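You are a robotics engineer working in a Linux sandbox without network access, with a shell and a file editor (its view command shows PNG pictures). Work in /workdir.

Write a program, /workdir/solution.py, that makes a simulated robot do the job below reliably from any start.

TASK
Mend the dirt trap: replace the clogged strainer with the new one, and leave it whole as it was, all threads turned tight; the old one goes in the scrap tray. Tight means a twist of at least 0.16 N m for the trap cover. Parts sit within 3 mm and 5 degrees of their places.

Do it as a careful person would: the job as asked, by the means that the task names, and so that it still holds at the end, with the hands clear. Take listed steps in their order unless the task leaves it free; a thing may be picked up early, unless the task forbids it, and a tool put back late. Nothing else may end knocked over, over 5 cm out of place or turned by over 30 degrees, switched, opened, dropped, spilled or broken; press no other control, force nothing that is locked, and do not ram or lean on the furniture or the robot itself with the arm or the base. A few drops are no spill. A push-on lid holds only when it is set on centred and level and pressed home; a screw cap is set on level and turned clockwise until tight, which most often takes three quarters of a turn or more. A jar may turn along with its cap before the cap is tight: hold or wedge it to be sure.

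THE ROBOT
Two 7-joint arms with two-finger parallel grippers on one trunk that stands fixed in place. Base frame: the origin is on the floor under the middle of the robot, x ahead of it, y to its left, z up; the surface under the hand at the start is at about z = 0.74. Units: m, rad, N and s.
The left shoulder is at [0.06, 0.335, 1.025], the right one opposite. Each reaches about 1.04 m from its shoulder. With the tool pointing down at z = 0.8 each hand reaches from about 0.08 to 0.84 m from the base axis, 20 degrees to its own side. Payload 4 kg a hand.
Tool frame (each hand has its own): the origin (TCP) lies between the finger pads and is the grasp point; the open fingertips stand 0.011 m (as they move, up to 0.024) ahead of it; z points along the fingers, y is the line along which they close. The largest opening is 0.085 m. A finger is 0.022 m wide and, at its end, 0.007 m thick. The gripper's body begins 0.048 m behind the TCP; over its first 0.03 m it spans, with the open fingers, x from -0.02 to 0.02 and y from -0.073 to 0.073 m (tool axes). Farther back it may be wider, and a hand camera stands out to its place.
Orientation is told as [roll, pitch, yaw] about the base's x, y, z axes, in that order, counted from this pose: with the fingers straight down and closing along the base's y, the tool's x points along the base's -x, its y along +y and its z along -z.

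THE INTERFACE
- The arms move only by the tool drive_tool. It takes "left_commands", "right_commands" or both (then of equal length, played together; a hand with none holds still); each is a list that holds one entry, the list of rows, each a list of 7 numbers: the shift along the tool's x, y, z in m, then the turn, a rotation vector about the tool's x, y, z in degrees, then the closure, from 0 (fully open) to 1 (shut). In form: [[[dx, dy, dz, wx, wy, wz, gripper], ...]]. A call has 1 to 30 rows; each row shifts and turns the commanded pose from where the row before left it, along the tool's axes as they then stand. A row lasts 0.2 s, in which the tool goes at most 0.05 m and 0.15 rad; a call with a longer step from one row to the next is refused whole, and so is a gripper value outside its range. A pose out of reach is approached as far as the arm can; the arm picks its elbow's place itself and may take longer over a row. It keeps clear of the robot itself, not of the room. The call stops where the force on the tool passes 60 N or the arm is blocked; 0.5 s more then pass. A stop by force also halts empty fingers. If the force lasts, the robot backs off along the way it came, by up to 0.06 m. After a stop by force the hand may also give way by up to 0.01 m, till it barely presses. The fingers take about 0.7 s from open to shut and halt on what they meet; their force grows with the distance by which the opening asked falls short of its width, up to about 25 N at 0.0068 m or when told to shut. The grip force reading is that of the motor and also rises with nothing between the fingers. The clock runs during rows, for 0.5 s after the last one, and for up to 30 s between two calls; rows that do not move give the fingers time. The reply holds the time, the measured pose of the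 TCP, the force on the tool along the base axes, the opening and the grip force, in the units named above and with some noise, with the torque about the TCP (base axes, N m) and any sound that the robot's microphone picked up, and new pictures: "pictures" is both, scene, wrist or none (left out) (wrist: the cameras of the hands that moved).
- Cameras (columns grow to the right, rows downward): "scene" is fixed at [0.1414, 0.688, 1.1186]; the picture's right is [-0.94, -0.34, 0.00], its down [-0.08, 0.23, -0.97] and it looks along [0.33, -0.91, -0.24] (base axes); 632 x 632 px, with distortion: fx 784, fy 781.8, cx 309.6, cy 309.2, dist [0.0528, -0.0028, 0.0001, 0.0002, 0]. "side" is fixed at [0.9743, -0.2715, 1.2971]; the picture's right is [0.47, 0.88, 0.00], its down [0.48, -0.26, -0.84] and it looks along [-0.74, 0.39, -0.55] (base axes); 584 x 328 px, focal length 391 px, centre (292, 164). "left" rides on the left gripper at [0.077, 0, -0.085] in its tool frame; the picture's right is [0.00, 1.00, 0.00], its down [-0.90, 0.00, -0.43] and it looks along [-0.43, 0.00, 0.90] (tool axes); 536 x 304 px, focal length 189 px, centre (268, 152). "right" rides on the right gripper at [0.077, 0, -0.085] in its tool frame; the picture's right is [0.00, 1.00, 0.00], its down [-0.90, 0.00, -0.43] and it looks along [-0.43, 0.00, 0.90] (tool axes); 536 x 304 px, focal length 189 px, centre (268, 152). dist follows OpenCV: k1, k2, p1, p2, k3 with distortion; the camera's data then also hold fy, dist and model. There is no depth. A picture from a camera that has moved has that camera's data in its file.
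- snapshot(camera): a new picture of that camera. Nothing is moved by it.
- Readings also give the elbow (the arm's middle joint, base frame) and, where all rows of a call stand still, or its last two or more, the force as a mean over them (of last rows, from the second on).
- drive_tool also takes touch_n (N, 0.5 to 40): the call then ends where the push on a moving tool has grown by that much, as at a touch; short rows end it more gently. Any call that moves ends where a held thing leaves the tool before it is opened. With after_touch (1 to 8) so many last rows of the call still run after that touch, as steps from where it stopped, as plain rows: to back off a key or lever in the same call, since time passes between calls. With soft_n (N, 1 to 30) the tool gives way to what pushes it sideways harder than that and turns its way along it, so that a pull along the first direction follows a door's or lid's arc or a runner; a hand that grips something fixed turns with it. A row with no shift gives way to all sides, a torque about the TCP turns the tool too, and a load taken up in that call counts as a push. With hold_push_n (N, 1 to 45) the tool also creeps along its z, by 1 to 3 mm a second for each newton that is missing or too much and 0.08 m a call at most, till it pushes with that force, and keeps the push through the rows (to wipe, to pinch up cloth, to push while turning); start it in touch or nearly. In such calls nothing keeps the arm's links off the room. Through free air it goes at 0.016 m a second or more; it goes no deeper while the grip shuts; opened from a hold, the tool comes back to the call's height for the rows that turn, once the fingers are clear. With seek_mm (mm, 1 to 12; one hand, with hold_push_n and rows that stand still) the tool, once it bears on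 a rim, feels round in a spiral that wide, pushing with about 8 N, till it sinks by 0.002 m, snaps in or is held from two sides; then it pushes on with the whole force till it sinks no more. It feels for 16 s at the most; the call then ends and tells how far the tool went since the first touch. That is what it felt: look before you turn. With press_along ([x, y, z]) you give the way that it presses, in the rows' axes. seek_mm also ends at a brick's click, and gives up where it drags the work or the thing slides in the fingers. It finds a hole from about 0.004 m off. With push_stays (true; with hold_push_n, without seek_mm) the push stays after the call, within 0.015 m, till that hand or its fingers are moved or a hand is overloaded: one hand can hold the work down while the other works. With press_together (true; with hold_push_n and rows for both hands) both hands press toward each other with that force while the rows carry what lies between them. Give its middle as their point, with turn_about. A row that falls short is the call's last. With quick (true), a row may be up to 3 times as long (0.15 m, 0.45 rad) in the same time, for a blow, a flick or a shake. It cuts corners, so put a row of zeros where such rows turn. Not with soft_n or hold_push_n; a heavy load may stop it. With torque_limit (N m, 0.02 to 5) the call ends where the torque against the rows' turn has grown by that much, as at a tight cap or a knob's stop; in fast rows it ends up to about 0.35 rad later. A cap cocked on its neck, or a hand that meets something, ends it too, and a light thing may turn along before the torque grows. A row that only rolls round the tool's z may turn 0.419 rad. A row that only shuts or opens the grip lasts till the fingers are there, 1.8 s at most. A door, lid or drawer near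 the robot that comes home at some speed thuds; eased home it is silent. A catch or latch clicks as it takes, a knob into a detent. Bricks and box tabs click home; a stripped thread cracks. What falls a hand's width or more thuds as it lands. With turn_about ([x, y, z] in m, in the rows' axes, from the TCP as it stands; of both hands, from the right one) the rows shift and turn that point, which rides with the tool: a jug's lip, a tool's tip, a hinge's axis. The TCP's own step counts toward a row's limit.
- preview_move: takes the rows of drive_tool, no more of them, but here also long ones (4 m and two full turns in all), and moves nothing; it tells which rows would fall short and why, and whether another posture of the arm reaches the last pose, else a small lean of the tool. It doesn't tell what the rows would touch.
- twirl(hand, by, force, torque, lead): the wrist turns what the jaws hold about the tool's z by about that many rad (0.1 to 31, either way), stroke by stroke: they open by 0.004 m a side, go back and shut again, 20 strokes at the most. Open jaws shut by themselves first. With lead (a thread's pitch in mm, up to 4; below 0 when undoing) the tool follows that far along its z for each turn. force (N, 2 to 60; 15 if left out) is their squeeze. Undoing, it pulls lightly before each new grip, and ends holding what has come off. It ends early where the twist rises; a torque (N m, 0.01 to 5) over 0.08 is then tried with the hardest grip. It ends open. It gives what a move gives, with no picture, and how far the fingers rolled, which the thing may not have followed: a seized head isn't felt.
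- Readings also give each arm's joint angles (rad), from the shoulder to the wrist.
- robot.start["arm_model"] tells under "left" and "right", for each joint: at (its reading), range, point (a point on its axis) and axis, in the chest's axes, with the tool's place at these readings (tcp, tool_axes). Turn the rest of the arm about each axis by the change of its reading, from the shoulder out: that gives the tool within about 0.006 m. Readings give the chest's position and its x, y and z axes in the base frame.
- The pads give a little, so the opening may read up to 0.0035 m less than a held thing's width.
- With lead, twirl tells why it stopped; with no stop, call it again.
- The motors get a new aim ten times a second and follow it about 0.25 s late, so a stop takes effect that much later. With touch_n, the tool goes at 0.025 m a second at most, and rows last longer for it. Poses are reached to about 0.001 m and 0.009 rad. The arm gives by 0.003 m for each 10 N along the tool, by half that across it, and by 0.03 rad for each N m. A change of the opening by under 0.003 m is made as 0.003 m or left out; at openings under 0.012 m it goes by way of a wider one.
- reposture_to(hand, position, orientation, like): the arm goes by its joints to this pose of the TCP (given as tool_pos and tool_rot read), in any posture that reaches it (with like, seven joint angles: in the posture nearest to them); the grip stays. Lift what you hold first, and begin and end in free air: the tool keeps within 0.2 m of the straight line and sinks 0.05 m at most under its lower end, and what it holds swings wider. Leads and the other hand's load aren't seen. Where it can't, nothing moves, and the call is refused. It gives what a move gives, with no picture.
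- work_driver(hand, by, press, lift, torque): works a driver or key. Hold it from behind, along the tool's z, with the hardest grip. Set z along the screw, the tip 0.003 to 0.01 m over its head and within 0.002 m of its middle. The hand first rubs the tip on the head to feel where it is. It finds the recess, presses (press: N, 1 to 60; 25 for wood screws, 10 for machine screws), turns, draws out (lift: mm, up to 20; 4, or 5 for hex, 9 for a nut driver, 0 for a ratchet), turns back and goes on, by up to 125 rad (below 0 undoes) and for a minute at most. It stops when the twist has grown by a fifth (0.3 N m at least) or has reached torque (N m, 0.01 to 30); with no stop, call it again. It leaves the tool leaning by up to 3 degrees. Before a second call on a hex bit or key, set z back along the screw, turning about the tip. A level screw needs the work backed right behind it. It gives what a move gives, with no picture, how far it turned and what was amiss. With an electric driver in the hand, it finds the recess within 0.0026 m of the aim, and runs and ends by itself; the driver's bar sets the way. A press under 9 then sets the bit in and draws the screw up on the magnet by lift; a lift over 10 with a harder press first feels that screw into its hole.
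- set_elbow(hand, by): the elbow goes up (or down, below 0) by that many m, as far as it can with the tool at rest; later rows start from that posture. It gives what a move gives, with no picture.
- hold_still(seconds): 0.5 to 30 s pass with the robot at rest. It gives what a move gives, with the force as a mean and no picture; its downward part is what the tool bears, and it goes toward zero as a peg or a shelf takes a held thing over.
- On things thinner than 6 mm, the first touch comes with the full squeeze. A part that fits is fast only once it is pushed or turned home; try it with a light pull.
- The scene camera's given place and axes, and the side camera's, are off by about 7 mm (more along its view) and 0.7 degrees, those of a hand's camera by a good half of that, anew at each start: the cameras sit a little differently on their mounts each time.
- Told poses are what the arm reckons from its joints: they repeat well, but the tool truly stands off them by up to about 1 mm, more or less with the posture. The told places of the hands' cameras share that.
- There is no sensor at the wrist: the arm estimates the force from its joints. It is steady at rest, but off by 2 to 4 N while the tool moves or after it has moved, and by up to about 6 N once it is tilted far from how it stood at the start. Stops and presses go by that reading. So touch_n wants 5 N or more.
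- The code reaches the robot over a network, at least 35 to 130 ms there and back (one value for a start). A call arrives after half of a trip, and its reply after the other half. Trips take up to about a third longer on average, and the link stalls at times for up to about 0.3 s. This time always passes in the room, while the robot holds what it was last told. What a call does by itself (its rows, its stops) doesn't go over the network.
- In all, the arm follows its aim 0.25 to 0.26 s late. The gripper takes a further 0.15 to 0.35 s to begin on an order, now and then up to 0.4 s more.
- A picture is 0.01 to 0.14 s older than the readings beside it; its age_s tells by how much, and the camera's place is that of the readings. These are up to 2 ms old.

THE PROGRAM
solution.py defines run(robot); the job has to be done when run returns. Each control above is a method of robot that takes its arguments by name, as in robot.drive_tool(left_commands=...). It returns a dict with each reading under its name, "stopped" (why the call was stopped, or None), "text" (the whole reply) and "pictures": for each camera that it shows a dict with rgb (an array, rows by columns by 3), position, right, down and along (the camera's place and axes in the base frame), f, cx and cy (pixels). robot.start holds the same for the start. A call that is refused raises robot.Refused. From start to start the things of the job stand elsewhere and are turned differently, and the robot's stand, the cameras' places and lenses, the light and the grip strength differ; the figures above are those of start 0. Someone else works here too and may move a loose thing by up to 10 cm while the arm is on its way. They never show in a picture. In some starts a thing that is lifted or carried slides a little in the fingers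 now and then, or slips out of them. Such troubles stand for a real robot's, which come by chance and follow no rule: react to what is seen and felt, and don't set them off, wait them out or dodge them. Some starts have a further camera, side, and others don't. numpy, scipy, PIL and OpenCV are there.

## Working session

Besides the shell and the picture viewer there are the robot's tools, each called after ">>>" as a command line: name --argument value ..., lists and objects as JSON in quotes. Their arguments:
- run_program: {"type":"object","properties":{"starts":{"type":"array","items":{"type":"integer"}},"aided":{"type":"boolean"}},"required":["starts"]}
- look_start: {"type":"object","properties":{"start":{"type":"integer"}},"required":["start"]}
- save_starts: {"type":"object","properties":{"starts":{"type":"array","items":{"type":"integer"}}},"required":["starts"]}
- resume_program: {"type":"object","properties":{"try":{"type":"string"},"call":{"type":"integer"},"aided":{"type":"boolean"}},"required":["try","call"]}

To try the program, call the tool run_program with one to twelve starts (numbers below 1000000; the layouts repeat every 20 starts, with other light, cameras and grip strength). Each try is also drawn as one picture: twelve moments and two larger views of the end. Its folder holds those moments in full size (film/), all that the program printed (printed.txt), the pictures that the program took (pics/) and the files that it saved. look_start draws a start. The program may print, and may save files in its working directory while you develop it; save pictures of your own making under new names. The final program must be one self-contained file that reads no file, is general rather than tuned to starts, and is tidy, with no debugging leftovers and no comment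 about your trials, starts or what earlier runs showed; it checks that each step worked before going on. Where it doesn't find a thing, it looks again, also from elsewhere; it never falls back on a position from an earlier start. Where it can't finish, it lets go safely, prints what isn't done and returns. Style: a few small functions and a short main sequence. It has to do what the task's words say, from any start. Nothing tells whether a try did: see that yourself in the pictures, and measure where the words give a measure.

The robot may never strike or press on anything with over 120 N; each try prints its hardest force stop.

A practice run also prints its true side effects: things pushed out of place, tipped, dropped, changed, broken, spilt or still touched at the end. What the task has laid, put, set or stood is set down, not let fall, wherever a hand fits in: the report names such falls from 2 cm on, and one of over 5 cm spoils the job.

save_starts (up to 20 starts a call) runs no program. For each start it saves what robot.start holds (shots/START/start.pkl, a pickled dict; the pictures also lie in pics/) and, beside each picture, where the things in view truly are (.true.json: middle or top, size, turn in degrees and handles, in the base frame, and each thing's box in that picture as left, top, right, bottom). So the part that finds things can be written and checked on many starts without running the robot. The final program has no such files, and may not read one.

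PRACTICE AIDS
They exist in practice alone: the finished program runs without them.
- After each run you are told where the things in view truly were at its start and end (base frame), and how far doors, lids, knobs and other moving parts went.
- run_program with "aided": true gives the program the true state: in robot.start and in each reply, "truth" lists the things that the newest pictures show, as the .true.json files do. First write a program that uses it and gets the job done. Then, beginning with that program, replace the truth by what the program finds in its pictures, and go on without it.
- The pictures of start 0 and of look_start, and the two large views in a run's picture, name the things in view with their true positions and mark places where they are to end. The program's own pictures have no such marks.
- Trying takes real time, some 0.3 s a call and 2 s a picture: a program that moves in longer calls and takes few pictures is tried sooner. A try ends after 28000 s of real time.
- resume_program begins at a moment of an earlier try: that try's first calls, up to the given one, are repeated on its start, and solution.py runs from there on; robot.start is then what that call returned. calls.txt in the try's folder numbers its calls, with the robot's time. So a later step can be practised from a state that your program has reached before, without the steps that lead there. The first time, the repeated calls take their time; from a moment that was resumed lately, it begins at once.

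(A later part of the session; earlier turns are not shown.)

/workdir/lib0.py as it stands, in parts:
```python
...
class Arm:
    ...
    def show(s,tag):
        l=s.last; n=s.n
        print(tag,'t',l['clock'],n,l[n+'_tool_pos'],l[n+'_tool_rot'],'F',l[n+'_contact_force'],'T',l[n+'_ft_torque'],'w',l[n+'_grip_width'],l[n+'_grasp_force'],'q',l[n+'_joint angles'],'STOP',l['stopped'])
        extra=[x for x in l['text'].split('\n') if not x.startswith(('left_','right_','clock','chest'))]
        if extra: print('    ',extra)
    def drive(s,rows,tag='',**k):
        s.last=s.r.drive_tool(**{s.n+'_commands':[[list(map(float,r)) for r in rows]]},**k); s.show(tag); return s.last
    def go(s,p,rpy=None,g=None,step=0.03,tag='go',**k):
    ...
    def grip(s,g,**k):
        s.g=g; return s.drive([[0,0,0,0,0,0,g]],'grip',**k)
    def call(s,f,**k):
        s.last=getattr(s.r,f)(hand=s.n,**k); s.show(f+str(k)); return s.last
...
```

View /workdir/pics/a.png

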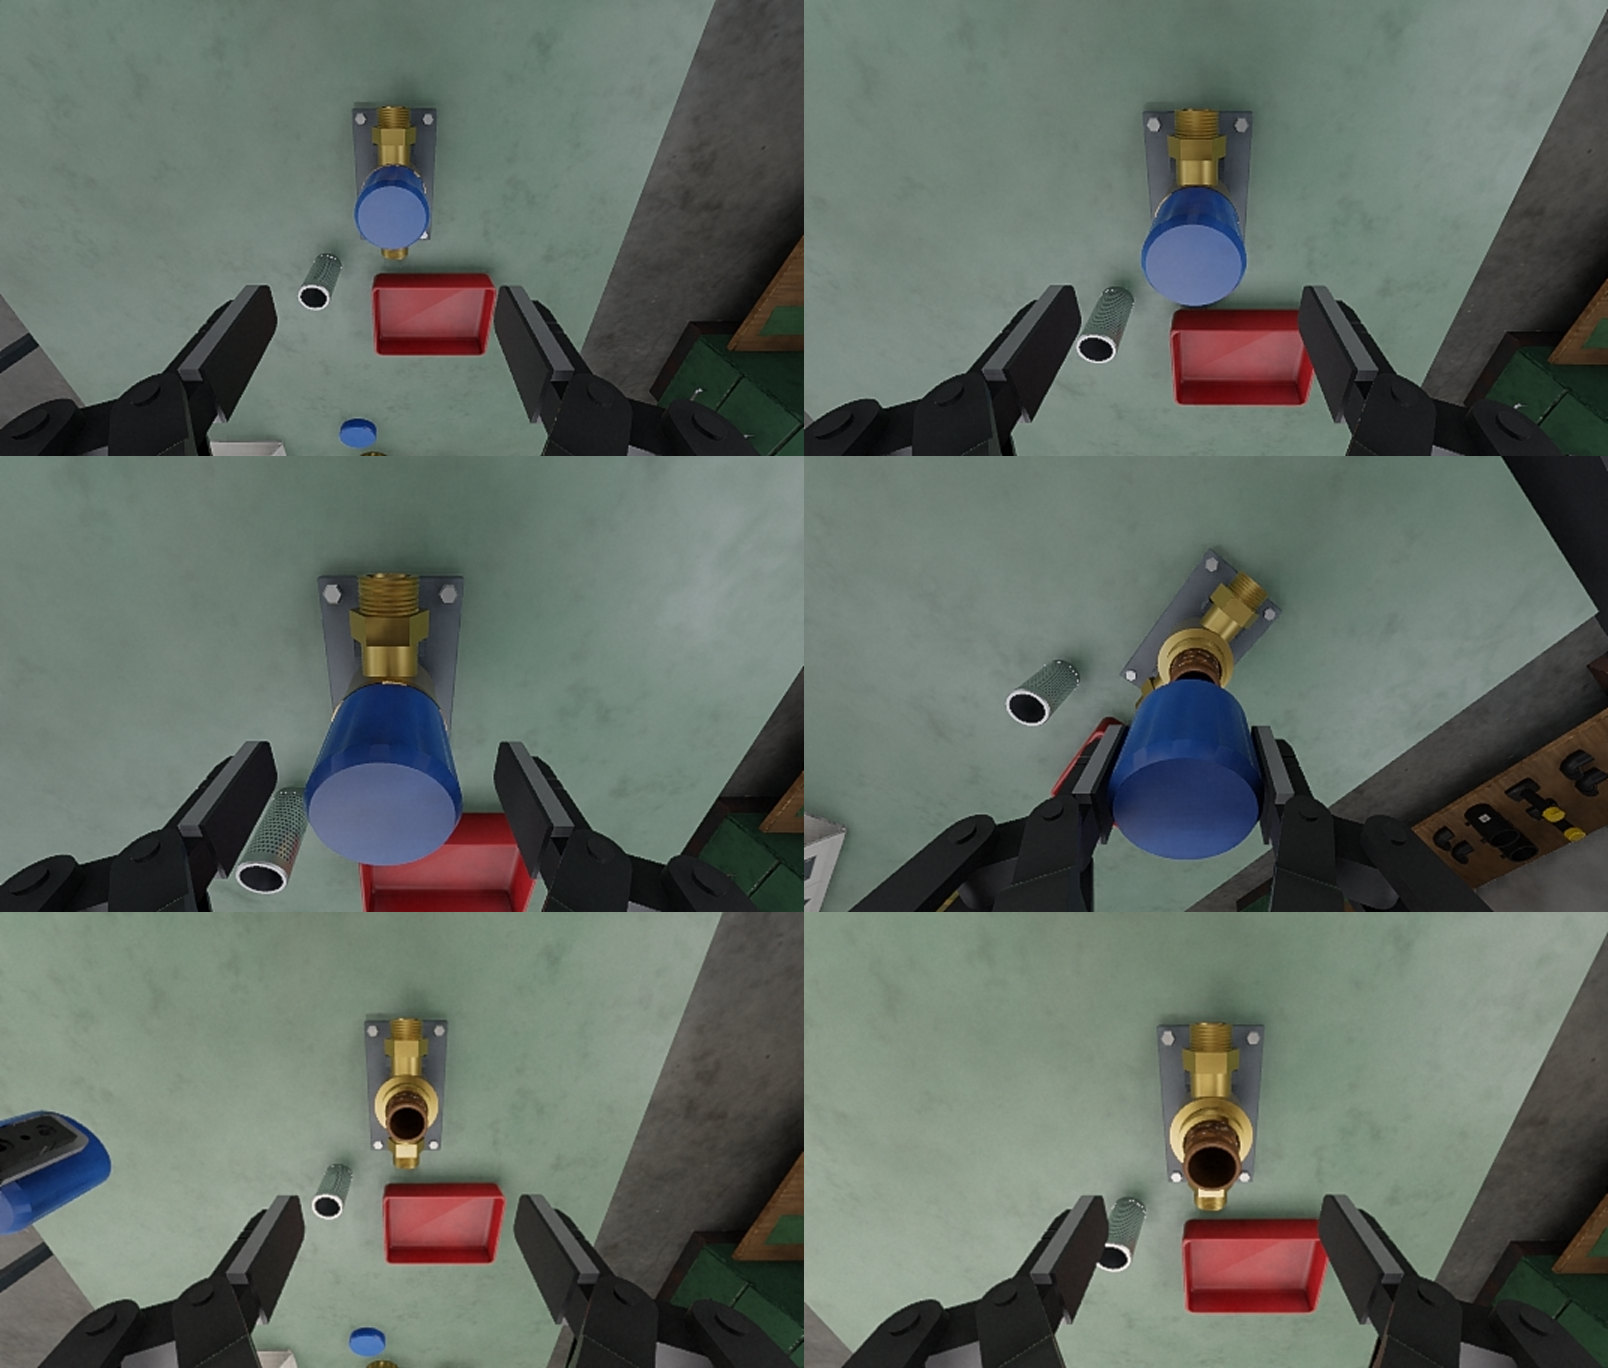

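View /workdir/pics/b.png

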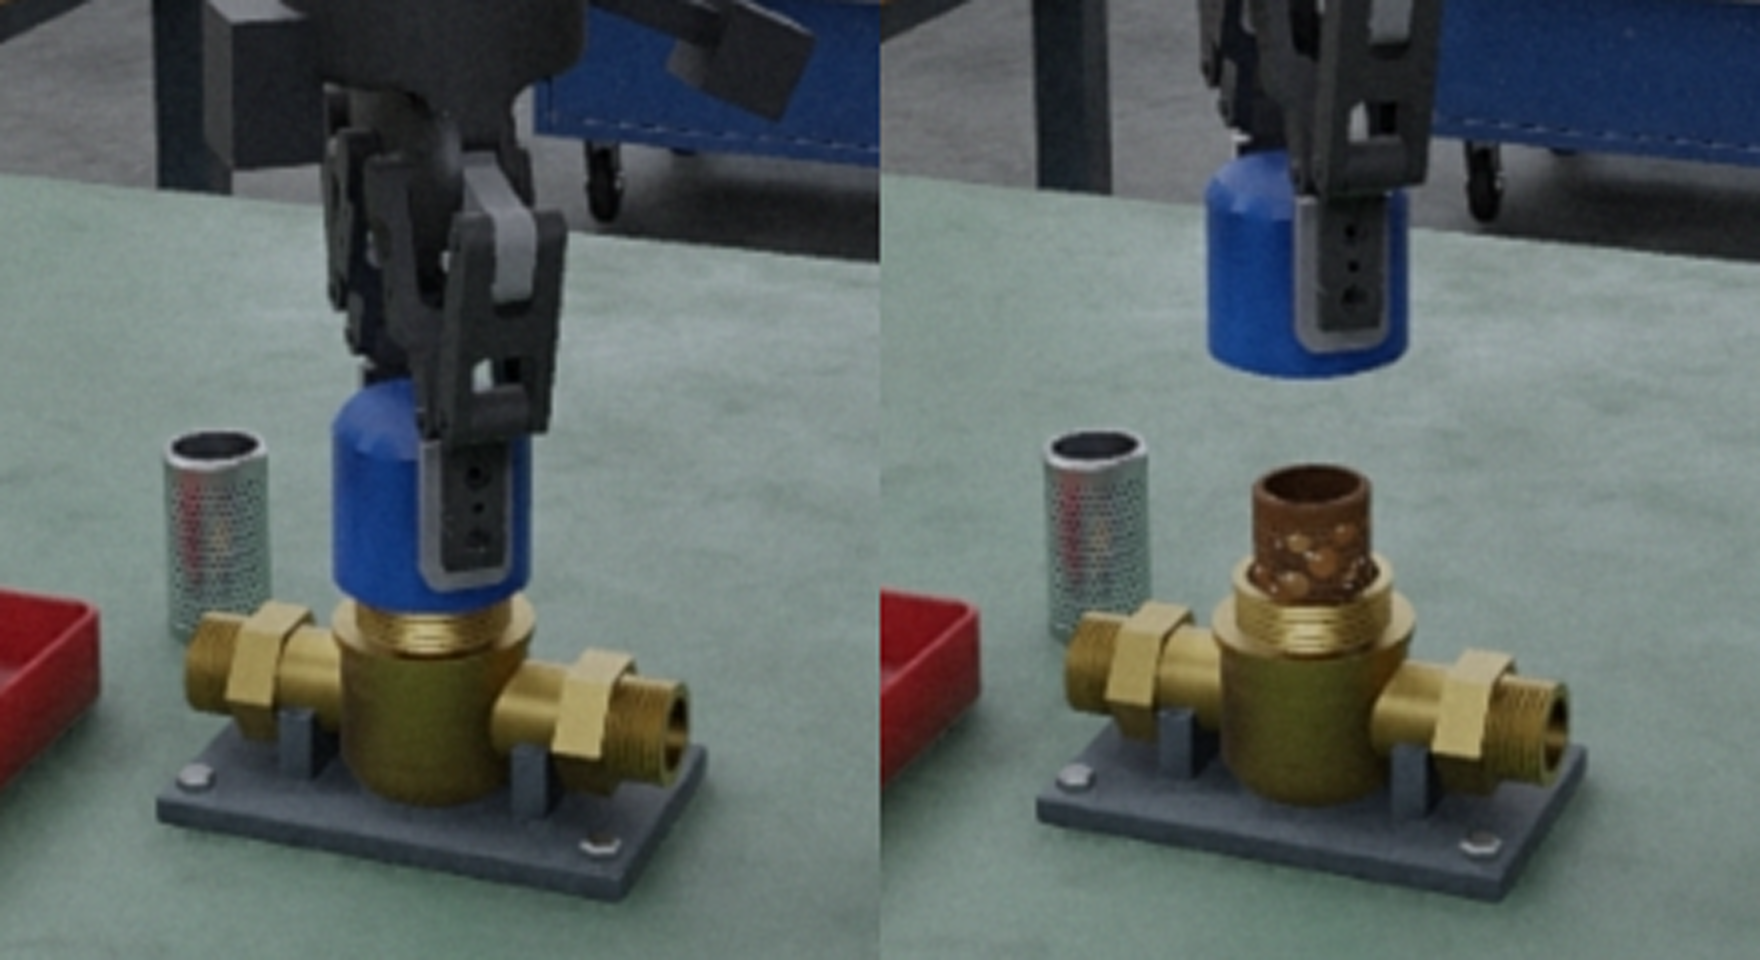

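```bash
cd /workdir; cat > showlog.py <<'E'
import sys
for l in open(sys.argv[1]+'/printed.txt'):
    if l.startswith('[{'):
        for t in eval(l):
            if t['name'] in('trap cover','clogged strainer','new strainer'): print('      TRUE',t['name'],t['centre'],t['yaw'],t['tilt'],t['foot_top_z'])
    elif 'joints allow' in l and l.count("',")==0 and l.count('",')==0: pass
    else: print(l.rstrip())
E
cat lib0.py > solution.py; cat >> solution.py <<'E'
def run(robot):
    c=np.array([0.42,0.01])
    A=Arm(robot,'right'); B=Arm(robot,'left'); A.g=1
    B.go([c[0],c[1],0.829],[0,0,0],g=0.35,pictures='both')
    B.grip(1,pictures='both'); print(B.last['truth'])
    B.go(B.p+[0,0,0.06],step=0.01,pictures='both'); print(B.last['truth'])
    B.go([0.575,0.05,0.88],pictures='both'); print(B.last['truth'])
    B.go([0.575,0.05,0.812]); 
    B.go([0.575,0.05,0.795],step=0.003,touch_n=6,pictures='both'); print(B.last['truth'])
    B.grip(0.35)
    B.go(B.p+[0,0,0.06],pictures='both'); print(B.last['truth'])
    B.go([c[0],c[1],0.87],[0,0,0],g=0,pictures='both')
    B.go([c[0]+0.06,c[1],0.85],[0,0,0],g=0,pictures='both')
    B.go([0.516,-0.064,0.87],[0,0,0],g=0,pictures='both')
    B.go([0.516,-0.064,0.799],[0,0,0],g=0.35,pictures='both')
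    B.grip(1,pictures='both'); print(B.last['truth'])
    B.go(B.p+[0,0,0.075],step=0.02,pictures='both'); print(B.last['truth'])
    B.go([c[0],c[1],0.87],[0,0,0],pictures='both')
    B.go([c[0],c[1],0.82],step=0.004,touch_n=6,pictures='both'); print(B.last['truth'])
    B.grip(0.35)
    B.go(B.p+[0,0,0.06],pictures='both'); print(B.last['truth'])
    B.go([0.45,0.3,1.0])
    A.last=B.last
    A.go([c[0],c[1],0.89],[0,0,0.665],pictures='both')
    A.go([c[0],c[1],0.84],[0,0,0.665],step=0.01,touch_n=6,pictures='both'); print(A.last['truth'])
    A.go([c[0],c[1],0.815],[0,0,0.665],step=0.003,touch_n=6,pictures='both'); print(A.last['truth'])
    for i in range(4):
        A.call('twirl',by=12,force=30,lead=2,torque=0.25)
        r=robot.snapshot(camera='scene'); print(r['truth'])
        if A.last['stopped']: break
E
```

```text
(no output)
```

>>> resume_program --try "runs/002_start0" --call 12 --aided true

```text
start 0: the program ran to its end; ended at 275 s after 26 calls; force stops 0; side effects: none; picture: runs/003_start0/film.png
truly, at the start (base frame, m): new strainer middle [0.516, -0.064, 0.768], turned -67.0 degrees; trap cover middle [0.42, 0.01, 0.812], turned -180.0 degrees; trap scrap top [0.575, 0.05, 0.744], turned -180.0 degrees; scrap tray middle [0.575, 0.05, 0.754], turned -180.0 degrees; dial lid middle [0.82, -0.05, 0.746], turned -180.0 degrees
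truly, at the end (base frame, m): new strainer middle [0.497, -0.069, 0.768], turned -47.0 degrees; trap cover middle [0.42, 0.01, 0.812], turned 44.0 degrees; clogged strainer middle [0.575, 0.05, 0.772], turned 180.0 degrees; trap scrap top [0.575, 0.05, 0.744], turned -180.0 degrees; scrap tray middle [0.575, 0.05, 0.754], turned -180.0 degrees; dial lid middle [0.82, -0.05, 0.746], turned -180.0 degrees
, 0.754], 'size': [0.1, 0.13, 0.028], 'yaw': -180.0, 'tilt': 0, 'foot_top_z': [0.74, 0.768]}, {'name': 'dial lid', 'centre': [0.82, -0.05, 0.746], 'size': [0.056, 0.056, 0.012], 'yaw': -180.0, 'tilt': 0, 'foot_top_z': [0.74, 0.752]}]
twirl{'by': 12, 'force': 30, 'lead': 2, 'torque': 0.25} t 241.4 right [0.4204, 0.0105, 0.8231] [-0.007, -0.012, -1.911] F [0.0, -0.5, 0.0] T [-0.07, -0.01, -0.11] w 0.0744 0.1 q [0.578, 0.723, -0.283, 1.616, 0.244, 0.852, 0.271] STOP None
     ['fingers rolled: 12.008', 'strokes: 5']
[{'name': 'new strainer', 'centre': [0.497, -0.069, 0.768], 'size': [0.03, 0.03, 0.056], 'yaw': -47.0, 'tilt': 0, 'foot_top_z': [0.74, 0.796]}, {'name': 'trap cover', 'centre': [0.42, 0.01, 0.814], 'size': [0.05, 0.05, 0.044], 'yaw': 72.0, 'tilt': 0, 'foot_top_z': [0.792, 0.836]}, {'name': 'clogged strainer', 'centre': [0.575, 0.05, 0.772], 'size': [0.03, 0.03, 0.056], 'yaw': 180.0, 'tilt': 0, 'foot_top_z': [0.744, 0.8]}, {'name': 'trap scrap', 'top': [0.575, 0.05, 0.744], 'size': [0.094, 0.124], 'yaw': -180.0}, {'name': 'scrap tray', 'centre': [0.575, 0.05, 0.754], 'size': [0.1, 0.13, 0.028], 'yaw': -180.0, 'tilt': 0, 'foot_top_z': [0.74, 0.768]}, {'name': 'dial lid', 'centre': [0.82, -0.05, 0.746], 'size': [0.056, 0.056, 0.012], 'yaw': -180.0, 'tilt': 0, 'foot_top_z': [0.74, 0.752]}]
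twirl{'by': 12, 'force': 30, 'lead': 2, 'torque': 0.25} t 274.7 right [0.4206, 0.0108, 0.8213] [0.012, 0.002, 1.77] F [1.8, 0.1, 0.2] T [-0.18, 0.38, -0.11] w 0.074 0.1 q [1.005, 0.723, 0.41, 1.639, -0.358, 0.869, -1.822] STOP the twist at the wrist rose to the torque asked for
     ['fingers rolled: 6.493', 'strokes: 4', 'stopped: the twist at the wrist rose to the torque asked for']
[{'name': 'new strainer', 'centre': [0.497, -0.069, 0.768], 'size': [0.03, 0.03, 0.056], 'yaw': -47.0, 'tilt': 0, 'foot_top_z': [0.74, 0.796]}, {'name': 'trap cover', 'centre': [0.42, 0.01, 0.812], 'size': [0.05, 0.05, 0.044], 'yaw': 44.0, 'tilt': 0, 'foot_top_z': [0.79, 0.834]}, {'name': 'clogged strainer', 'centre': [0.575, 0.05, 0.772], 'size': [0.03, 0.03, 0.056], 'yaw': 180.0, 'tilt': 0, 'foot_top_z': [0.744, 0.8]}, {'name': 'trap scrap', 'top': [0.575, 0.05, 0.744], 'size': [0.094, 0.124], 'yaw': -180.0}, {'name': 'scrap tray', 'centre': [0.575, 0.05, 0.754], 'size': [0.1, 0.13, 0.028], 'yaw': -180.0, 'tilt': 0, 'foot_top_z': [0.74, 0.768]}, {'name': 'dial lid', 'centre': [0.82, -0.05, 0.746], 'size': [0.056, 0.056, 0.012], 'yaw': -180.0, 'tilt': 0, 'foot_top_z': [0.74, 0.752]}]
```

```bash
cd /workdir; python3 showlog.py runs/003_start0 | cut -c1-200; ls runs/003_start0/pics | tr '\n' ' '
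```

```text
go t 151.2 left [0.4203, 0.0103, 0.8289] [0.0, 0.0, 0.0] F [-1.1, -0.6, -0.6] T [0.3, -0.24, 0.01] w 0.0552 0.1 q [0.487, 0.695, -0.37, 1.677, 0.319, 0.829, 2.145] STOP None
grip t 153.2 left [0.4203, 0.0103, 0.8291] [0.0, 0.0, 0.0] F [-1.0, -0.7, -0.5] T [0.31, -0.23, -0.02] w 0.03 24.8 q [0.487, 0.695, -0.37, 1.677, 0.319, 0.829, 2.145] STOP None
      TRUE new strainer [0.516, -0.064, 0.768] -67.0 0 [0.74, 0.796]
      TRUE trap cover [0.421, -0.189, 0.885] 39.0 1 [0.862, 0.907]
      TRUE clogged strainer [0.42, 0.011, 0.798] -180.0 0 [0.77, 0.826]
go t 155.3 left [0.4201, 0.0101, 0.8895] [0.0, 0.0, 0.0] F [-0.4, -0.1, -1.7] T [0.12, -0.02, -0.15] w 0.03 24.8 q [0.459, 0.607, -0.415, 1.611, 0.281, 0.983, 2.176] STOP None
      TRUE new strainer [0.516, -0.064, 0.768] -67.0 0 [0.74, 0.796]
      TRUE trap cover [0.421, -0.189, 0.885] 39.0 1 [0.862, 0.907]
      TRUE clogged strainer [0.42, 0.01, 0.859] -180.0 0 [0.83, 0.887]
go t 157.2 left [0.5749, 0.0511, 0.8798] [-0.002, 0.002, 0.0] F [-1.3, -0.2, -1.4] T [0.09, -0.31, -0.11] w 0.03 24.2 q [0.307, 0.831, -0.38, 1.196, 0.3, 1.169, 2.449] STOP None
      TRUE new strainer [0.516, -0.064, 0.768] -67.0 0 [0.74, 0.796]
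      TRUE trap cover [0.421, -0.189, 0.885] 39.0 1 [0.862, 0.907]
      TRUE clogged strainer [0.574, 0.052, 0.849] -180.0 0 [0.821, 0.877]
go t 158.4 left [0.5753, 0.0497, 0.8117] [0.0, 0.0, 0.0] F [-0.9, 0.3, -0.5] T [0.09, -0.24, -0.12] w 0.03 24.7 q [0.314, 0.915, -0.363, 1.264, 0.337, 1.023, 2.419] STOP None
go t 160.2 left [0.575, 0.0499, 0.8033] [0.0, 0.0, 0.0] F [-1.0, -1.3, 1.5] T [0.31, -0.17, -0.08] w 0.03 25.2 q [0.316, 0.927, -0.361, 1.271, 0.342, 1.004, 2.414] STOP stopped in row 6 (left hand): t
     ["left joints allow a turn about the tool's z of: [1.047, -6.283]", "stopped in row 6 (left hand): the force on the tool changed by as much as was asked; the commanded pose now lies on the row's 
      TRUE new strainer [0.516, -0.064, 0.768] -67.0 0 [0.74, 0.796]
      TRUE trap cover [0.421, -0.189, 0.885] 39.0 1 [0.862, 0.907]
      TRUE clogged strainer [0.575, 0.05, 0.772] -180.0 0 [0.744, 0.8]
grip t 161.6 left [0.575, 0.0499, 0.8033] [0.0, 0.0, 0.0] F [-1.0, -1.4, 1.3] T [0.3, -0.19, -0.04] w 0.0548 0.1 q [0.316, 0.927, -0.361, 1.271, 0.342, 1.004, 2.414] STOP None
go t 162.6 left [0.574, 0.0503, 0.8633] [-0.002, 0.0, 0.0] F [-1.3, -0.2, -1.4] T [0.13, -0.34, -0.13] w 0.0548 0.1 q [0.304, 0.85, -0.391, 1.22, 0.319, 1.131, 2.431] STOP None
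      TRUE new strainer [0.516, -0.064, 0.768] -67.0 0 [0.74, 0.796]
      TRUE trap cover [0.421, -0.189, 0.885] 39.0 1 [0.862, 0.907]
      TRUE clogged strainer [0.575, 0.05, 0.772] 180.0 0 [0.744, 0.8]
go t 164.5 left [0.4206, 0.0102, 0.8697] [0.0, -0.003, 0.0] F [0.4, 0.2, -0.5] T [0.16, -0.07, -0.04] w 0.0848 0.1 q [0.454, 0.637, -0.426, 1.637, 0.314, 0.932, 2.147] STOP None
go t 165.7 left [0.4802, 0.0102, 0.8492] [0.002, 0.005, 0.0] F [-1.6, -0.1, -0.6] T [0.01, -0.31, -0.12] w 0.0848 0.1 q [0.422, 0.754, -0.389, 1.475, 0.314, 0.979, 2.248] STOP None
go t 167.0 left [0.5152, -0.0648, 0.87] [0.0, -0.002, 0.0] F [-1.9, 0.6, -0.5] T [0.1, -0.38, -0.07] w 0.0848 0.0 q [0.538, 0.88, -0.384, 1.127, 0.319, 1.189, 2.229] STOP None
go t 168.3 left [0.5173, -0.0685, 0.8081] [-0.017, -0.009, -0.002] F [-1.1, -2.1, 9.8] T [-0.26, -0.08, 0.01] w 0.0588 3.3 q [0.532, 0.951, -0.375, 1.197, 0.346, 1.035, 2.211] STOP None
grip t 170.4 left [0.518, -0.0644, 0.8031] [-0.004, -0.007, -0.003] F [-0.2, -1.2, 1.8] T [0.1, -0.16, -0.1] w 0.0276 11.5 q [0.534, 0.96, -0.37, 1.196, 0.353, 1.04, 2.21] STOP stopped in row 1 (left 
     ["left joints allow a turn about the tool's z of: [1.222, -6.109]", 'stopped in row 1 (left hand): the held thing left the tool; the commanded pose is now the measured one']
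      TRUE new strainer [0.497, -0.068, 0.768] -47.0 2 [0.74, 0.797]
      TRUE trap cover [0.421, -0.189, 0.885] 39.0 1 [0.862, 0.907]
      TRUE clogged strainer [0.575, 0.05, 0.772] 180.0 0 [0.744, 0.8]
go t 171.8 left [0.5181, -0.064, 0.8765] [-0.002, -0.005, -0.002] F [-1.8, -0.2, -2.2] T [0.19, -0.3, -0.09] w 0.0 20.1 q [0.527, 0.876, -0.4, 1.119, 0.33, 1.201, 2.232] STOP None
      TRUE new strainer [0.497, -0.069, 0.768] -47.0 0 [0.74, 0.796]
      TRUE trap cover [0.421, -0.189, 0.885] 39.0 1 [0.862, 0.907]
      TRUE clogged strainer [0.575, 0.05, 0.772] 180.0 0 [0.744, 0.8]
go t 173.6 left [0.4192, 0.0109, 0.8701] [-0.004, -0.007, -0.002] F [-1.1, -1.0, -2.0] T [0.24, -0.16, -0.12] w 0.0 20.3 q [0.447, 0.634, -0.438, 1.646, 0.325, 0.925, 2.14] STOP None
go t 176.9 left [0.4195, 0.0089, 0.8188] [-0.002, -0.005, -0.004] F [-0.6, -0.4, 1.4] T [0.07, -0.15, -0.05] w 0.0 20.8 q [0.471, 0.717, -0.405, 1.689, 0.372, 0.806, 2.098] STOP None
      TRUE new strainer [0.497, -0.069, 0.768] -47.0 0 [0.74, 0.796]
      TRUE trap cover [0.421, -0.189, 0.885] 39.0 1 [0.862, 0.907]
      TRUE clogged strainer [0.575, 0.05, 0.772] 180.0 0 [0.744, 0.8]
grip t 178.5 left [0.4196, 0.0091, 0.8192] [-0.002, -0.007, -0.002] F [-1.4, 0.0, -1.0] T [0.03, -0.25, -0.25] w 0.0556 0.1 q [0.48, 0.714, -0.389, 1.691, 0.358, 0.803, 2.108] STOP None
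go t 179.6 left [0.42, 0.0088, 0.8796] [-0.002, -0.007, -0.002] F [0.0, -0.7, -0.4] T [0.11, -0.19, -0.09] w 0.0556 0.0 q [0.449, 0.625, -0.44, 1.625, 0.314, 0.956, 2.147] STOP None
      TRUE new strainer [0.497, -0.069, 0.768] -47.0 0 [0.74, 0.796]
      TRUE trap cover [0.421, -0.189, 0.885] 39.0 1 [0.862, 0.907]
      TRUE clogged strainer [0.575, 0.05, 0.772] 180.0 0 [0.744, 0.8]
go t 182.5 left [0.4505, 0.3007, 1.0007] [-0.003, -0.007, -0.002] F [-0.6, -1.7, -0.6] T [0.27, -0.25, -0.14] w 0.0556 0.0 q [-0.284, 0.274, -0.454, 1.723, 0.127, 1.166, 2.939] STOP None
go t 184.5 right [0.4201, 0.01, 0.8891] [-0.002, -0.004, 0.663] F [-0.2, -1.7, -0.8] T [0.16, -0.16, -0.09] w 0.05 24.4 q [0.216, 0.808, -0.97, 1.553, 0.712, 1.162, 2.47] STOP None
go t 187.1 right [0.4199, 0.0099, 0.8413] [0.002, 0.002, 0.664] F [0.8, -0.9, 1.8] T [-0.05, 0.05, -0.02] w 0.05 25.0 q [0.236, 0.874, -0.922, 1.602, 0.77, 1.066, 2.429] STOP None
      TRUE new strainer [0.497, -0.069, 0.768] -47.0 0 [0.74, 0.796]
      TRUE trap cover [0.42, 0.01, 0.832] 39.0 1 [0.81, 0.855]
      TRUE clogged strainer [0.575, 0.05, 0.772] 180.0 0 [0.744, 0.8]
go t 189.2 right [0.4201, 0.0105, 0.8272] [0.003, 0.0, 0.664] F [-0.6, -1.0, 1.6] T [0.04, -0.23, -0.02] w 0.05 24.4 q [0.243, 0.892, -0.904, 1.616, 0.789, 1.035, 2.416] STOP stopped in row 8 (right h
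     ["right joints allow a turn about the tool's z of: [6.283, -0.873]", "stopped in row 8 (right hand): the force on the tool changed by as much as was asked; the commanded pose now lies on the row'
      TRUE new strainer [0.497, -0.069, 0.768] -47.0 0 [0.74, 0.796]
      TRUE trap cover [0.42, 0.01, 0.818] 40.0 0 [0.796, 0.84]
      TRUE clogged strainer [0.575, 0.05, 0.772] 180.0 0 [0.744, 0.8]
twirl{'by': 12, 'force': 30, 'lead': 2, 'torque': 0.25} t 241.4 right [0.4204, 0.0105, 0.8231] [-0.007, -0.012, -1.911] F [0.0, -0.5, 0.0] T [-0.07, -0.01, -0.11] w 0.0744 0.1 q [0.578, 0.723, -0.283,
     ['fingers rolled: 12.008', 'strokes: 5']
      TRUE new strainer [0.497, -0.069, 0.768] -47.0 0 [0.74, 0.796]
      TRUE trap cover [0.42, 0.01, 0.814] 72.0 0 [0.792, 0.836]
      TRUE clogged strainer [0.575, 0.05, 0.772] 180.0 0 [0.744, 0.8]
twirl{'by': 12, 'force': 30, 'lead': 2, 'torque': 0.25} t 274.7 right [0.4206, 0.0108, 0.8213] [0.012, 0.002, 1.77] F [1.8, 0.1, 0.2] T [-0.18, 0.38, -0.11] w 0.074 0.1 q [1.005, 0.723, 0.41, 1.639, -
     ['fingers rolled: 6.493', 'strokes: 4', 'stopped: the twist at the wrist rose to the torque asked for']
      TRUE new strainer [0.497, -0.069, 0.768] -47.0 0 [0.74, 0.796]
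      TRUE trap cover [0.42, 0.01, 0.812] 44.0 0 [0.79, 0.834]
      TRUE clogged strainer [0.575, 0.05, 0.772] 180.0 0 [0.744, 0.8]
016_left.json 016_left.png 016_scene.json 016_scene.png 017_left.json 017_left.png 017_scene.json 017_scene.png 018_left.json 018_left.png 018_scene.json 018_scene.png 019_left.json 019_left.png 019_scene.json 019_scene.png 020_left.json 020_left.png 020_scene.json 020_scene.png 022_left.json 022_left.png 022_scene.json 022_scene.png 024_left.json 024_left.png 024_scene.json 024_scene.png 025_left.json 025_left.png 025_scene.json 025_scene.png 026_left.json 026_left.png 026_scene.json 026_scene.png 027_left.json 027_left.png 027_scene.json 027_scene.png 028_left.json 028_left.png 028_scene.json 028_scene.png 029_left.json 029_left.png 029_scene.json 029_scene.png 030_left.json 030_left.png 030_scene.json 030_scene.png 031_left.json 031_left.png 031_scene.json 031_scene.png 032_left.json 032_left.png 032_scene.json 032_scene.png 034_left.json 034_left.png 034_scene.json 034_scene.png 036_right.json 036_right.png 036_scene.json 036_scene.png 037_right.json 037_right.png 037_scene.json 037_scene.png 038_right.json 038_right.png 038_scene.json 038_scene.png 041_scene.json 041_scene.png 044_scene.json 044_scene.png 
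```

View /workdir/runs/003_start0/film.png

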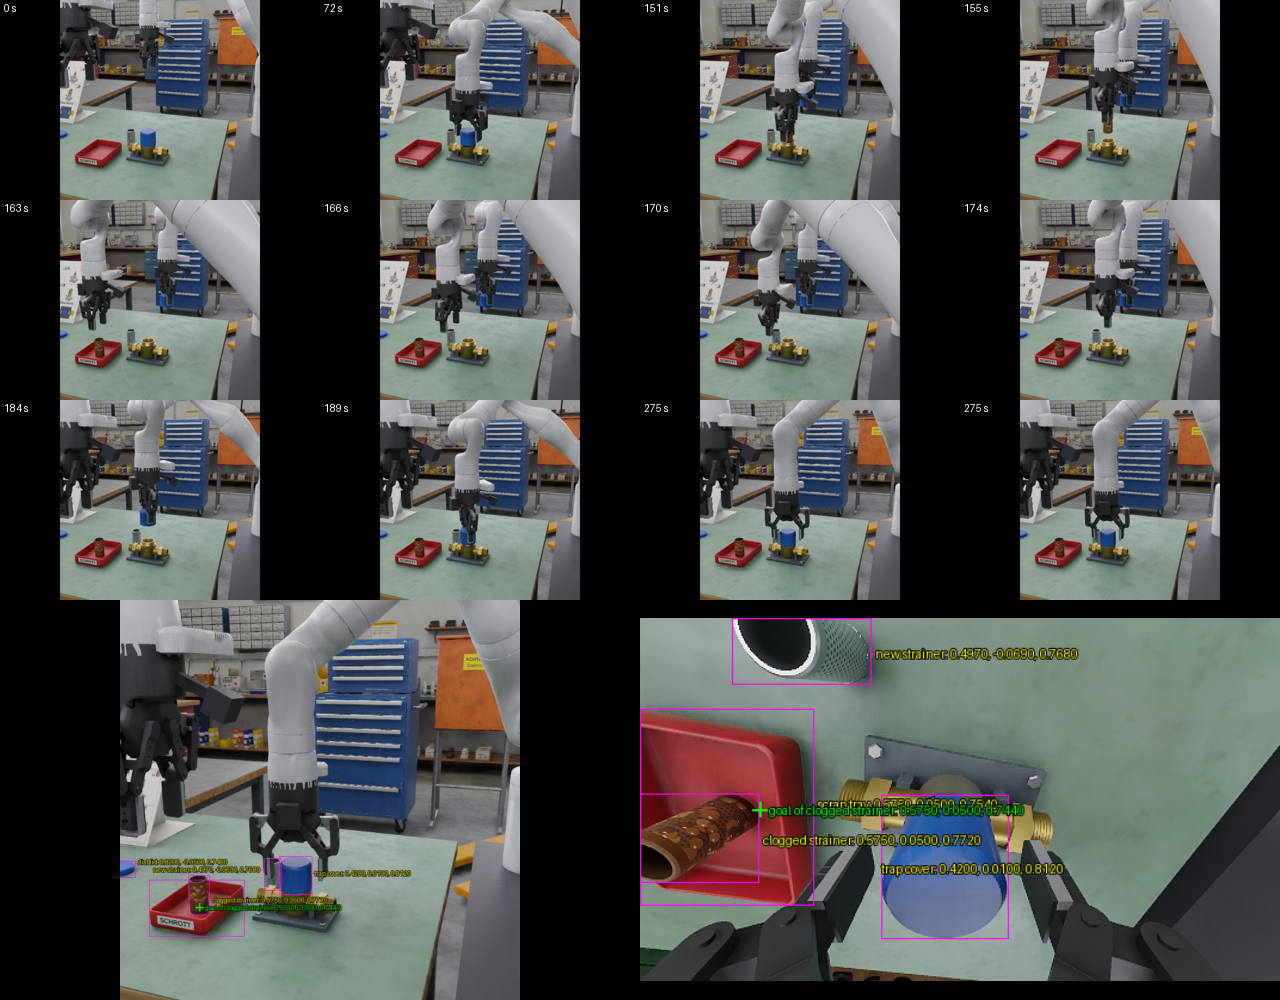

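```bash
cd /workdir; cat > sheet.py <<'E'
import sys, cv2, numpy as np, glob, os
# usage: sheet.py dir cols scale names...
d=sys.argv[1]; cols=int(sys.argv[2]); s=float(sys.argv[3]); names=sys.argv[4:]
fs=[]
for n in names: fs+=sorted(glob.glob(os.path.join(d,n+'.png')))
ims=[]
for f in fs:
    im=cv2.imread(f); im=cv2.resize(im,(int(536*s),int(304*s)) if im.shape[0]<400 else (int(304*s*im.shape[1]/im.shape[0]),int(304*s)),interpolation=cv2.INTER_CUBIC if s>1 else cv2.INTER_AREA)
    c=np.zeros((int(304*s),int(536*s),3),np.uint8); c[:,:im.shape[1]]=im[:,:c.shape[1]]
    cv2.putText(c,os.path.basename(f)[:-4],(4,16),0,0.5,(0,255,255),1); ims.append(c)
while len(ims)%cols: ims.append(np.zeros_like(ims[0]))
cv2.imwrite('pics/a.png',np.vstack([np.hstack(ims[k:k+cols]) for k in range(0,len(ims),cols)]))
E
python3 sheet.py runs/003_start0/pics 3 1.1 016_left 017_left 018_left 019_left 020_left 022_left 024_left 025_left 026_left 027_left 028_left 029_left
```

```text
(no output)
```

View /workdir/pics/a.png

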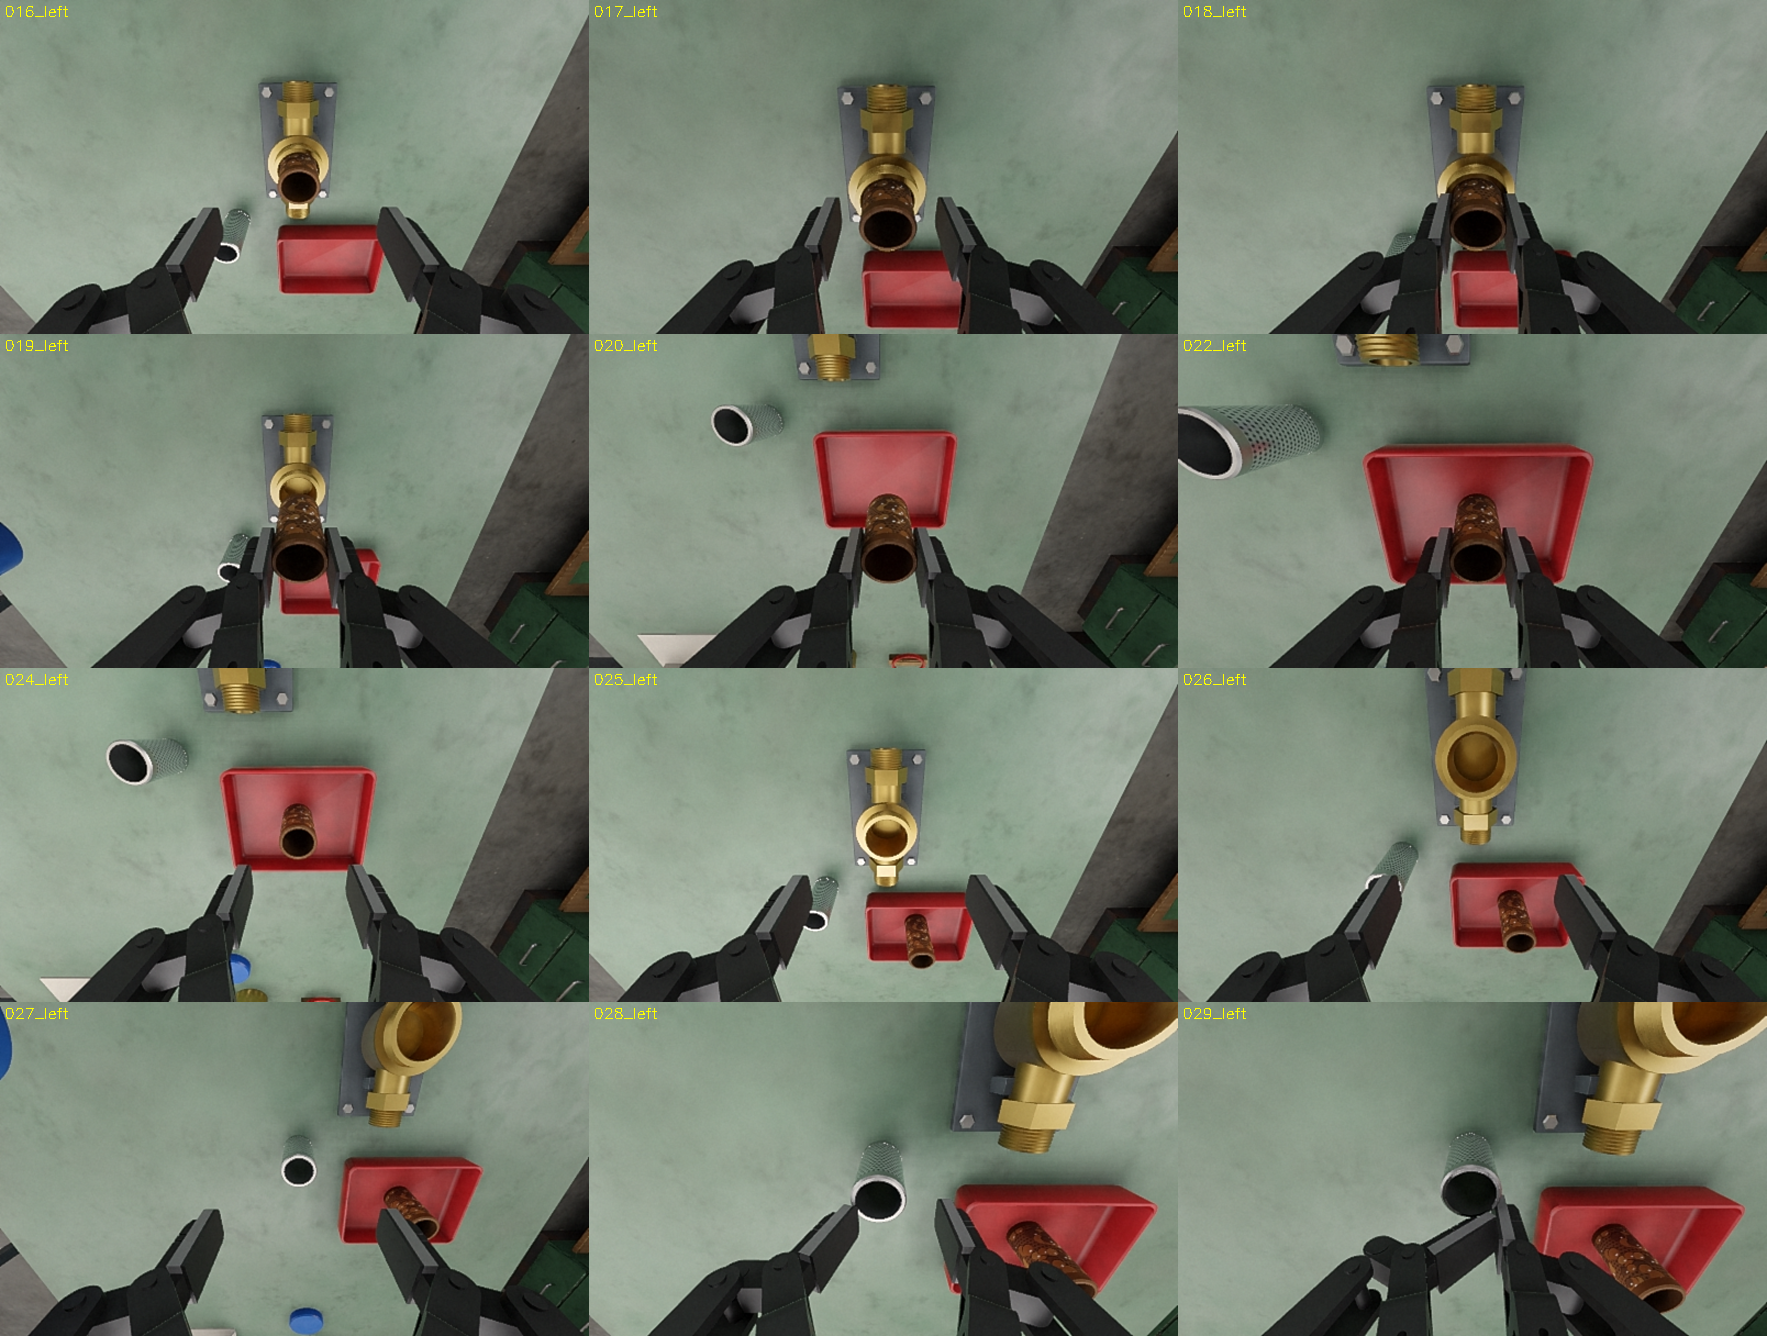

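```bash
cd /workdir; cat runs/003_start0/calls.txt | tr '\n' ';'; cat lib0.py > solution.py; cat >> solution.py <<'E'
def run(robot):
    B=Arm(robot,'left')
    B.show('start')
    for z in np.arange(0.86,0.815,-0.01):
        B.go([0.516,-0.064,z],[0,0,0],g=0,pictures='wrist'); print([t for t in B.last['truth'] if t['name']=='new strainer'])
    B.grip(0.35,pictures='wrist');print([t for t in B.last['truth'] if t['name']=='new strainer'])
E
```

```text
1 2.6 s drive_tool;2 3.6 s drive_tool;3 4.6 s drive_tool;4 6.8 s drive_tool;5 71.5 s twirl;6 71.6 s snapshot;7 141.9 s twirl;8 142.0 s snapshot;9 144.0 s drive_tool;10 146.1 s drive_tool;11 148.6 s drive_tool;12 149.7 s drive_tool;13 151.2 s drive_tool;14 153.2 s drive_tool;15 155.3 s drive_tool;16 157.2 s drive_tool;17 158.4 s drive_tool;18 160.2 s drive_tool;19 161.6 s drive_tool;20 162.6 s drive_tool;21 164.5 s drive_tool;22 165.7 s drive_tool;23 167.0 s drive_tool;24 168.3 s drive_tool;25 170.4 s drive_tool;26 171.8 s drive_tool;27 173.6 s drive_tool;28 176.9 s drive_tool;29 178.5 s drive_tool;30 179.6 s drive_tool;31 182.5 s drive_tool;32 184.5 s drive_tool;33 187.1 s drive_tool;34 189.2 s drive_tool;35 241.4 s twirl;36 241.5 s snapshot;37 274.7 s twirl;38 274.8 s snapshot;
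```

>>> resume_program --try "runs/003_start0" --call 23 --aided true

```text
start 0: the program ran to its end; ended at 173 s after 6 calls; force stops 0; side effects: trap cover is still touched; picture: runs/004_start0/film.png
truly, at the start (base frame, m): new strainer middle [0.516, -0.064, 0.768], turned -67.0 degrees; trap cover middle [0.42, 0.01, 0.812], turned -180.0 degrees; trap scrap top [0.575, 0.05, 0.744], turned -180.0 degrees; scrap tray middle [0.575, 0.05, 0.754], turned -180.0 degrees; dial lid middle [0.82, -0.05, 0.746], turned -180.0 degrees
truly, at the end (base frame, m): new strainer middle [0.464, -0.133, 0.768], turned -55.0 degrees; trap cover middle [0.421, -0.189, 0.885], turned 39.0 degrees; clogged strainer middle [0.575, 0.05, 0.772], turned 180.0 degrees; trap scrap top [0.575, 0.05, 0.744], turned -180.0 degrees; scrap tray middle [0.575, 0.05, 0.754], turned -180.0 degrees; dial lid middle [0.82, -0.05, 0.746], turned -180.0 degrees
9, 1.189, 2.229] STOP None
     ["left joints allow a turn about the tool's z of: [1.047, -5.934]"]
go t 167.9 left [0.517, -0.0638, 0.8609] [-0.001, -0.005, 0.0] F [-0.6, -0.3, -0.3] T [0.13, -0.21, -0.07] w 0.0848 0.0 q [0.534, 0.888, -0.382, 1.141, 0.323, 1.164, 2.229] STOP None
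     ["left joints allow a turn about the tool's z of: [1.047, -6.109]"]
[{'name': 'new strainer', 'centre': [0.516, -0.064, 0.768], 'size': [0.03, 0.03, 0.056], 'yaw': -67.0, 'tilt': 0, 'foot_top_z': [0.74, 0.796]}]
go t 168.7 left [0.5153, -0.0637, 0.8502] [0.004, 0.005, 0.0] F [-0.3, 0.0, -0.7] T [-0.05, -0.09, -0.05] w 0.0848 0.1 q [0.534, 0.906, -0.382, 1.145, 0.325, 1.155, 2.227] STOP None
     ["left joints allow a turn about the tool's z of: [1.047, -6.109]"]
[{'name': 'new strainer', 'centre': [0.502, -0.082, 0.768], 'size': [0.03, 0.03, 0.056], 'yaw': -64.0, 'tilt': 0, 'foot_top_z': [0.74, 0.796]}]
go t 169.5 left [0.5165, -0.0644, 0.8397] [-0.005, 0.002, 0.002] F [-1.2, -0.8, -0.6] T [0.04, -0.18, -0.14] w 0.0848 0.0 q [0.531, 0.915, -0.382, 1.162, 0.328, 1.121, 2.224] STOP None
     ["left joints allow a turn about the tool's z of: [1.047, -6.109]"]
[{'name': 'new strainer', 'centre': [0.464, -0.133, 0.768], 'size': [0.03, 0.03, 0.056], 'yaw': -55.0, 'tilt': 0, 'foot_top_z': [0.74, 0.796]}]
go t 170.3 left [0.5153, -0.0642, 0.8303] [0.006, -0.005, 0.0] F [0.1, -0.3, -0.5] T [-0.02, 0.04, -0.06] w 0.0848 0.1 q [0.541, 0.925, -0.374, 1.171, 0.339, 1.105, 2.213] STOP None
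     ["left joints allow a turn about the tool's z of: [1.047, -6.109]"]
[{'name': 'new strainer', 'centre': [0.464, -0.133, 0.768], 'size': [0.03, 0.03, 0.056], 'yaw': -55.0, 'tilt': 0, 'foot_top_z': [0.74, 0.796]}]
go t 171.1 left [0.5161, -0.0634, 0.819] [-0.005, 0.002, 0.0] F [-1.2, -0.4, 0.3] T [0.01, -0.27, -0.14] w 0.0848 0.0 q [0.529, 0.939, -0.377, 1.185, 0.339, 1.075, 2.217] STOP None
     ["left joints allow a turn about the tool's z of: [1.047, -6.109]"]
[{'name': 'new strainer', 'centre': [0.464, -0.133, 0.768], 'size': [0.03, 0.03, 0.056], 'yaw': -55.0, 'tilt': 0, 'foot_top_z': [0.74, 0.796]}]
grip t 172.5 left [0.5161, -0.0636, 0.8201] [-0.005, 0.002, 0.0] F [-1.0, -0.3, -1.0] T [0.03, -0.21, -0.12] w 0.0548 0.1 q [0.529, 0.937, -0.377, 1.185, 0.339, 1.077, 2.218] STOP None
     ["left joints allow a turn about the tool's z of: [1.047, -6.109]"]
[{'name': 'new strainer', 'centre': [0.464, -0.133, 0.768], 'size': [0.03, 0.03, 0.056], 'yaw': -55.0, 'tilt': 0, 'foot_top_z': [0.74, 0.796]}]
```

```bash
cd /workdir; grep -h "stopped in row" runs/003_start0/printed.txt | grep -v '^go\|^grip'; cat lib0.py > solution.py; cat >> solution.py <<'E'
def run(robot):
    print(robot.start.keys())
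    A=Arm(robot,'right')
    A.go([0.42,0.01,0.93],[0,0,0])
    print(A.last['text']); print(A.last.keys())
    for i in range(2): A.drive([[0,0,0,0,0,0,0]],'still')
    for d in ([0,0,0.03],[0,0,-0.03],[0.03,0,0],[-0.03,0,0],[0,0.03,0],[0,-0.03,0],[0.001,0,0],[0.001,0,0],[-0.001,0,0],[-0.001,0,0],[0,0.0005,0],[0,0.0005,0],[0,-0.0005,0],[0,-0.0005,0]):
        A.drive([[*d,0,0,0,0]],str(d)); A.drive([[0,0,0,0,0,0,0]],'   still')
    for k in range(4):
        A.drive([[0,0,0,0,0,20,0]]*4+[[0,0,0,0,0,10,0]],'roll')
        A.drive([[0,0,0,0,0,0,0]],'   still')
    print(robot.preview_move(right_commands=[[[-0.5,0,0,0,0,0,0]]]))
    r=robot.snapshot(camera='right'); print(r.keys(), r['text'])
    r=robot.hold_still(seconds=0.5); print(r.keys(), r['text'])
E
```

```text
     ["left joints allow a turn about the tool's z of: [1.047, -6.283]", "stopped in row 6 (left hand): the force on the tool changed by as much as was asked; the commanded pose now lies on the row's line, as far along as the tool got"]
     ["left joints allow a turn about the tool's z of: [1.222, -6.109]", 'stopped in row 1 (left hand): the held thing left the tool; the commanded pose is now the measured one']
     ["right joints allow a turn about the tool's z of: [6.283, -0.873]", "stopped in row 8 (right hand): the force on the tool changed by as much as was asked; the commanded pose now lies on the row's line, as far along as the tool got"]
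```

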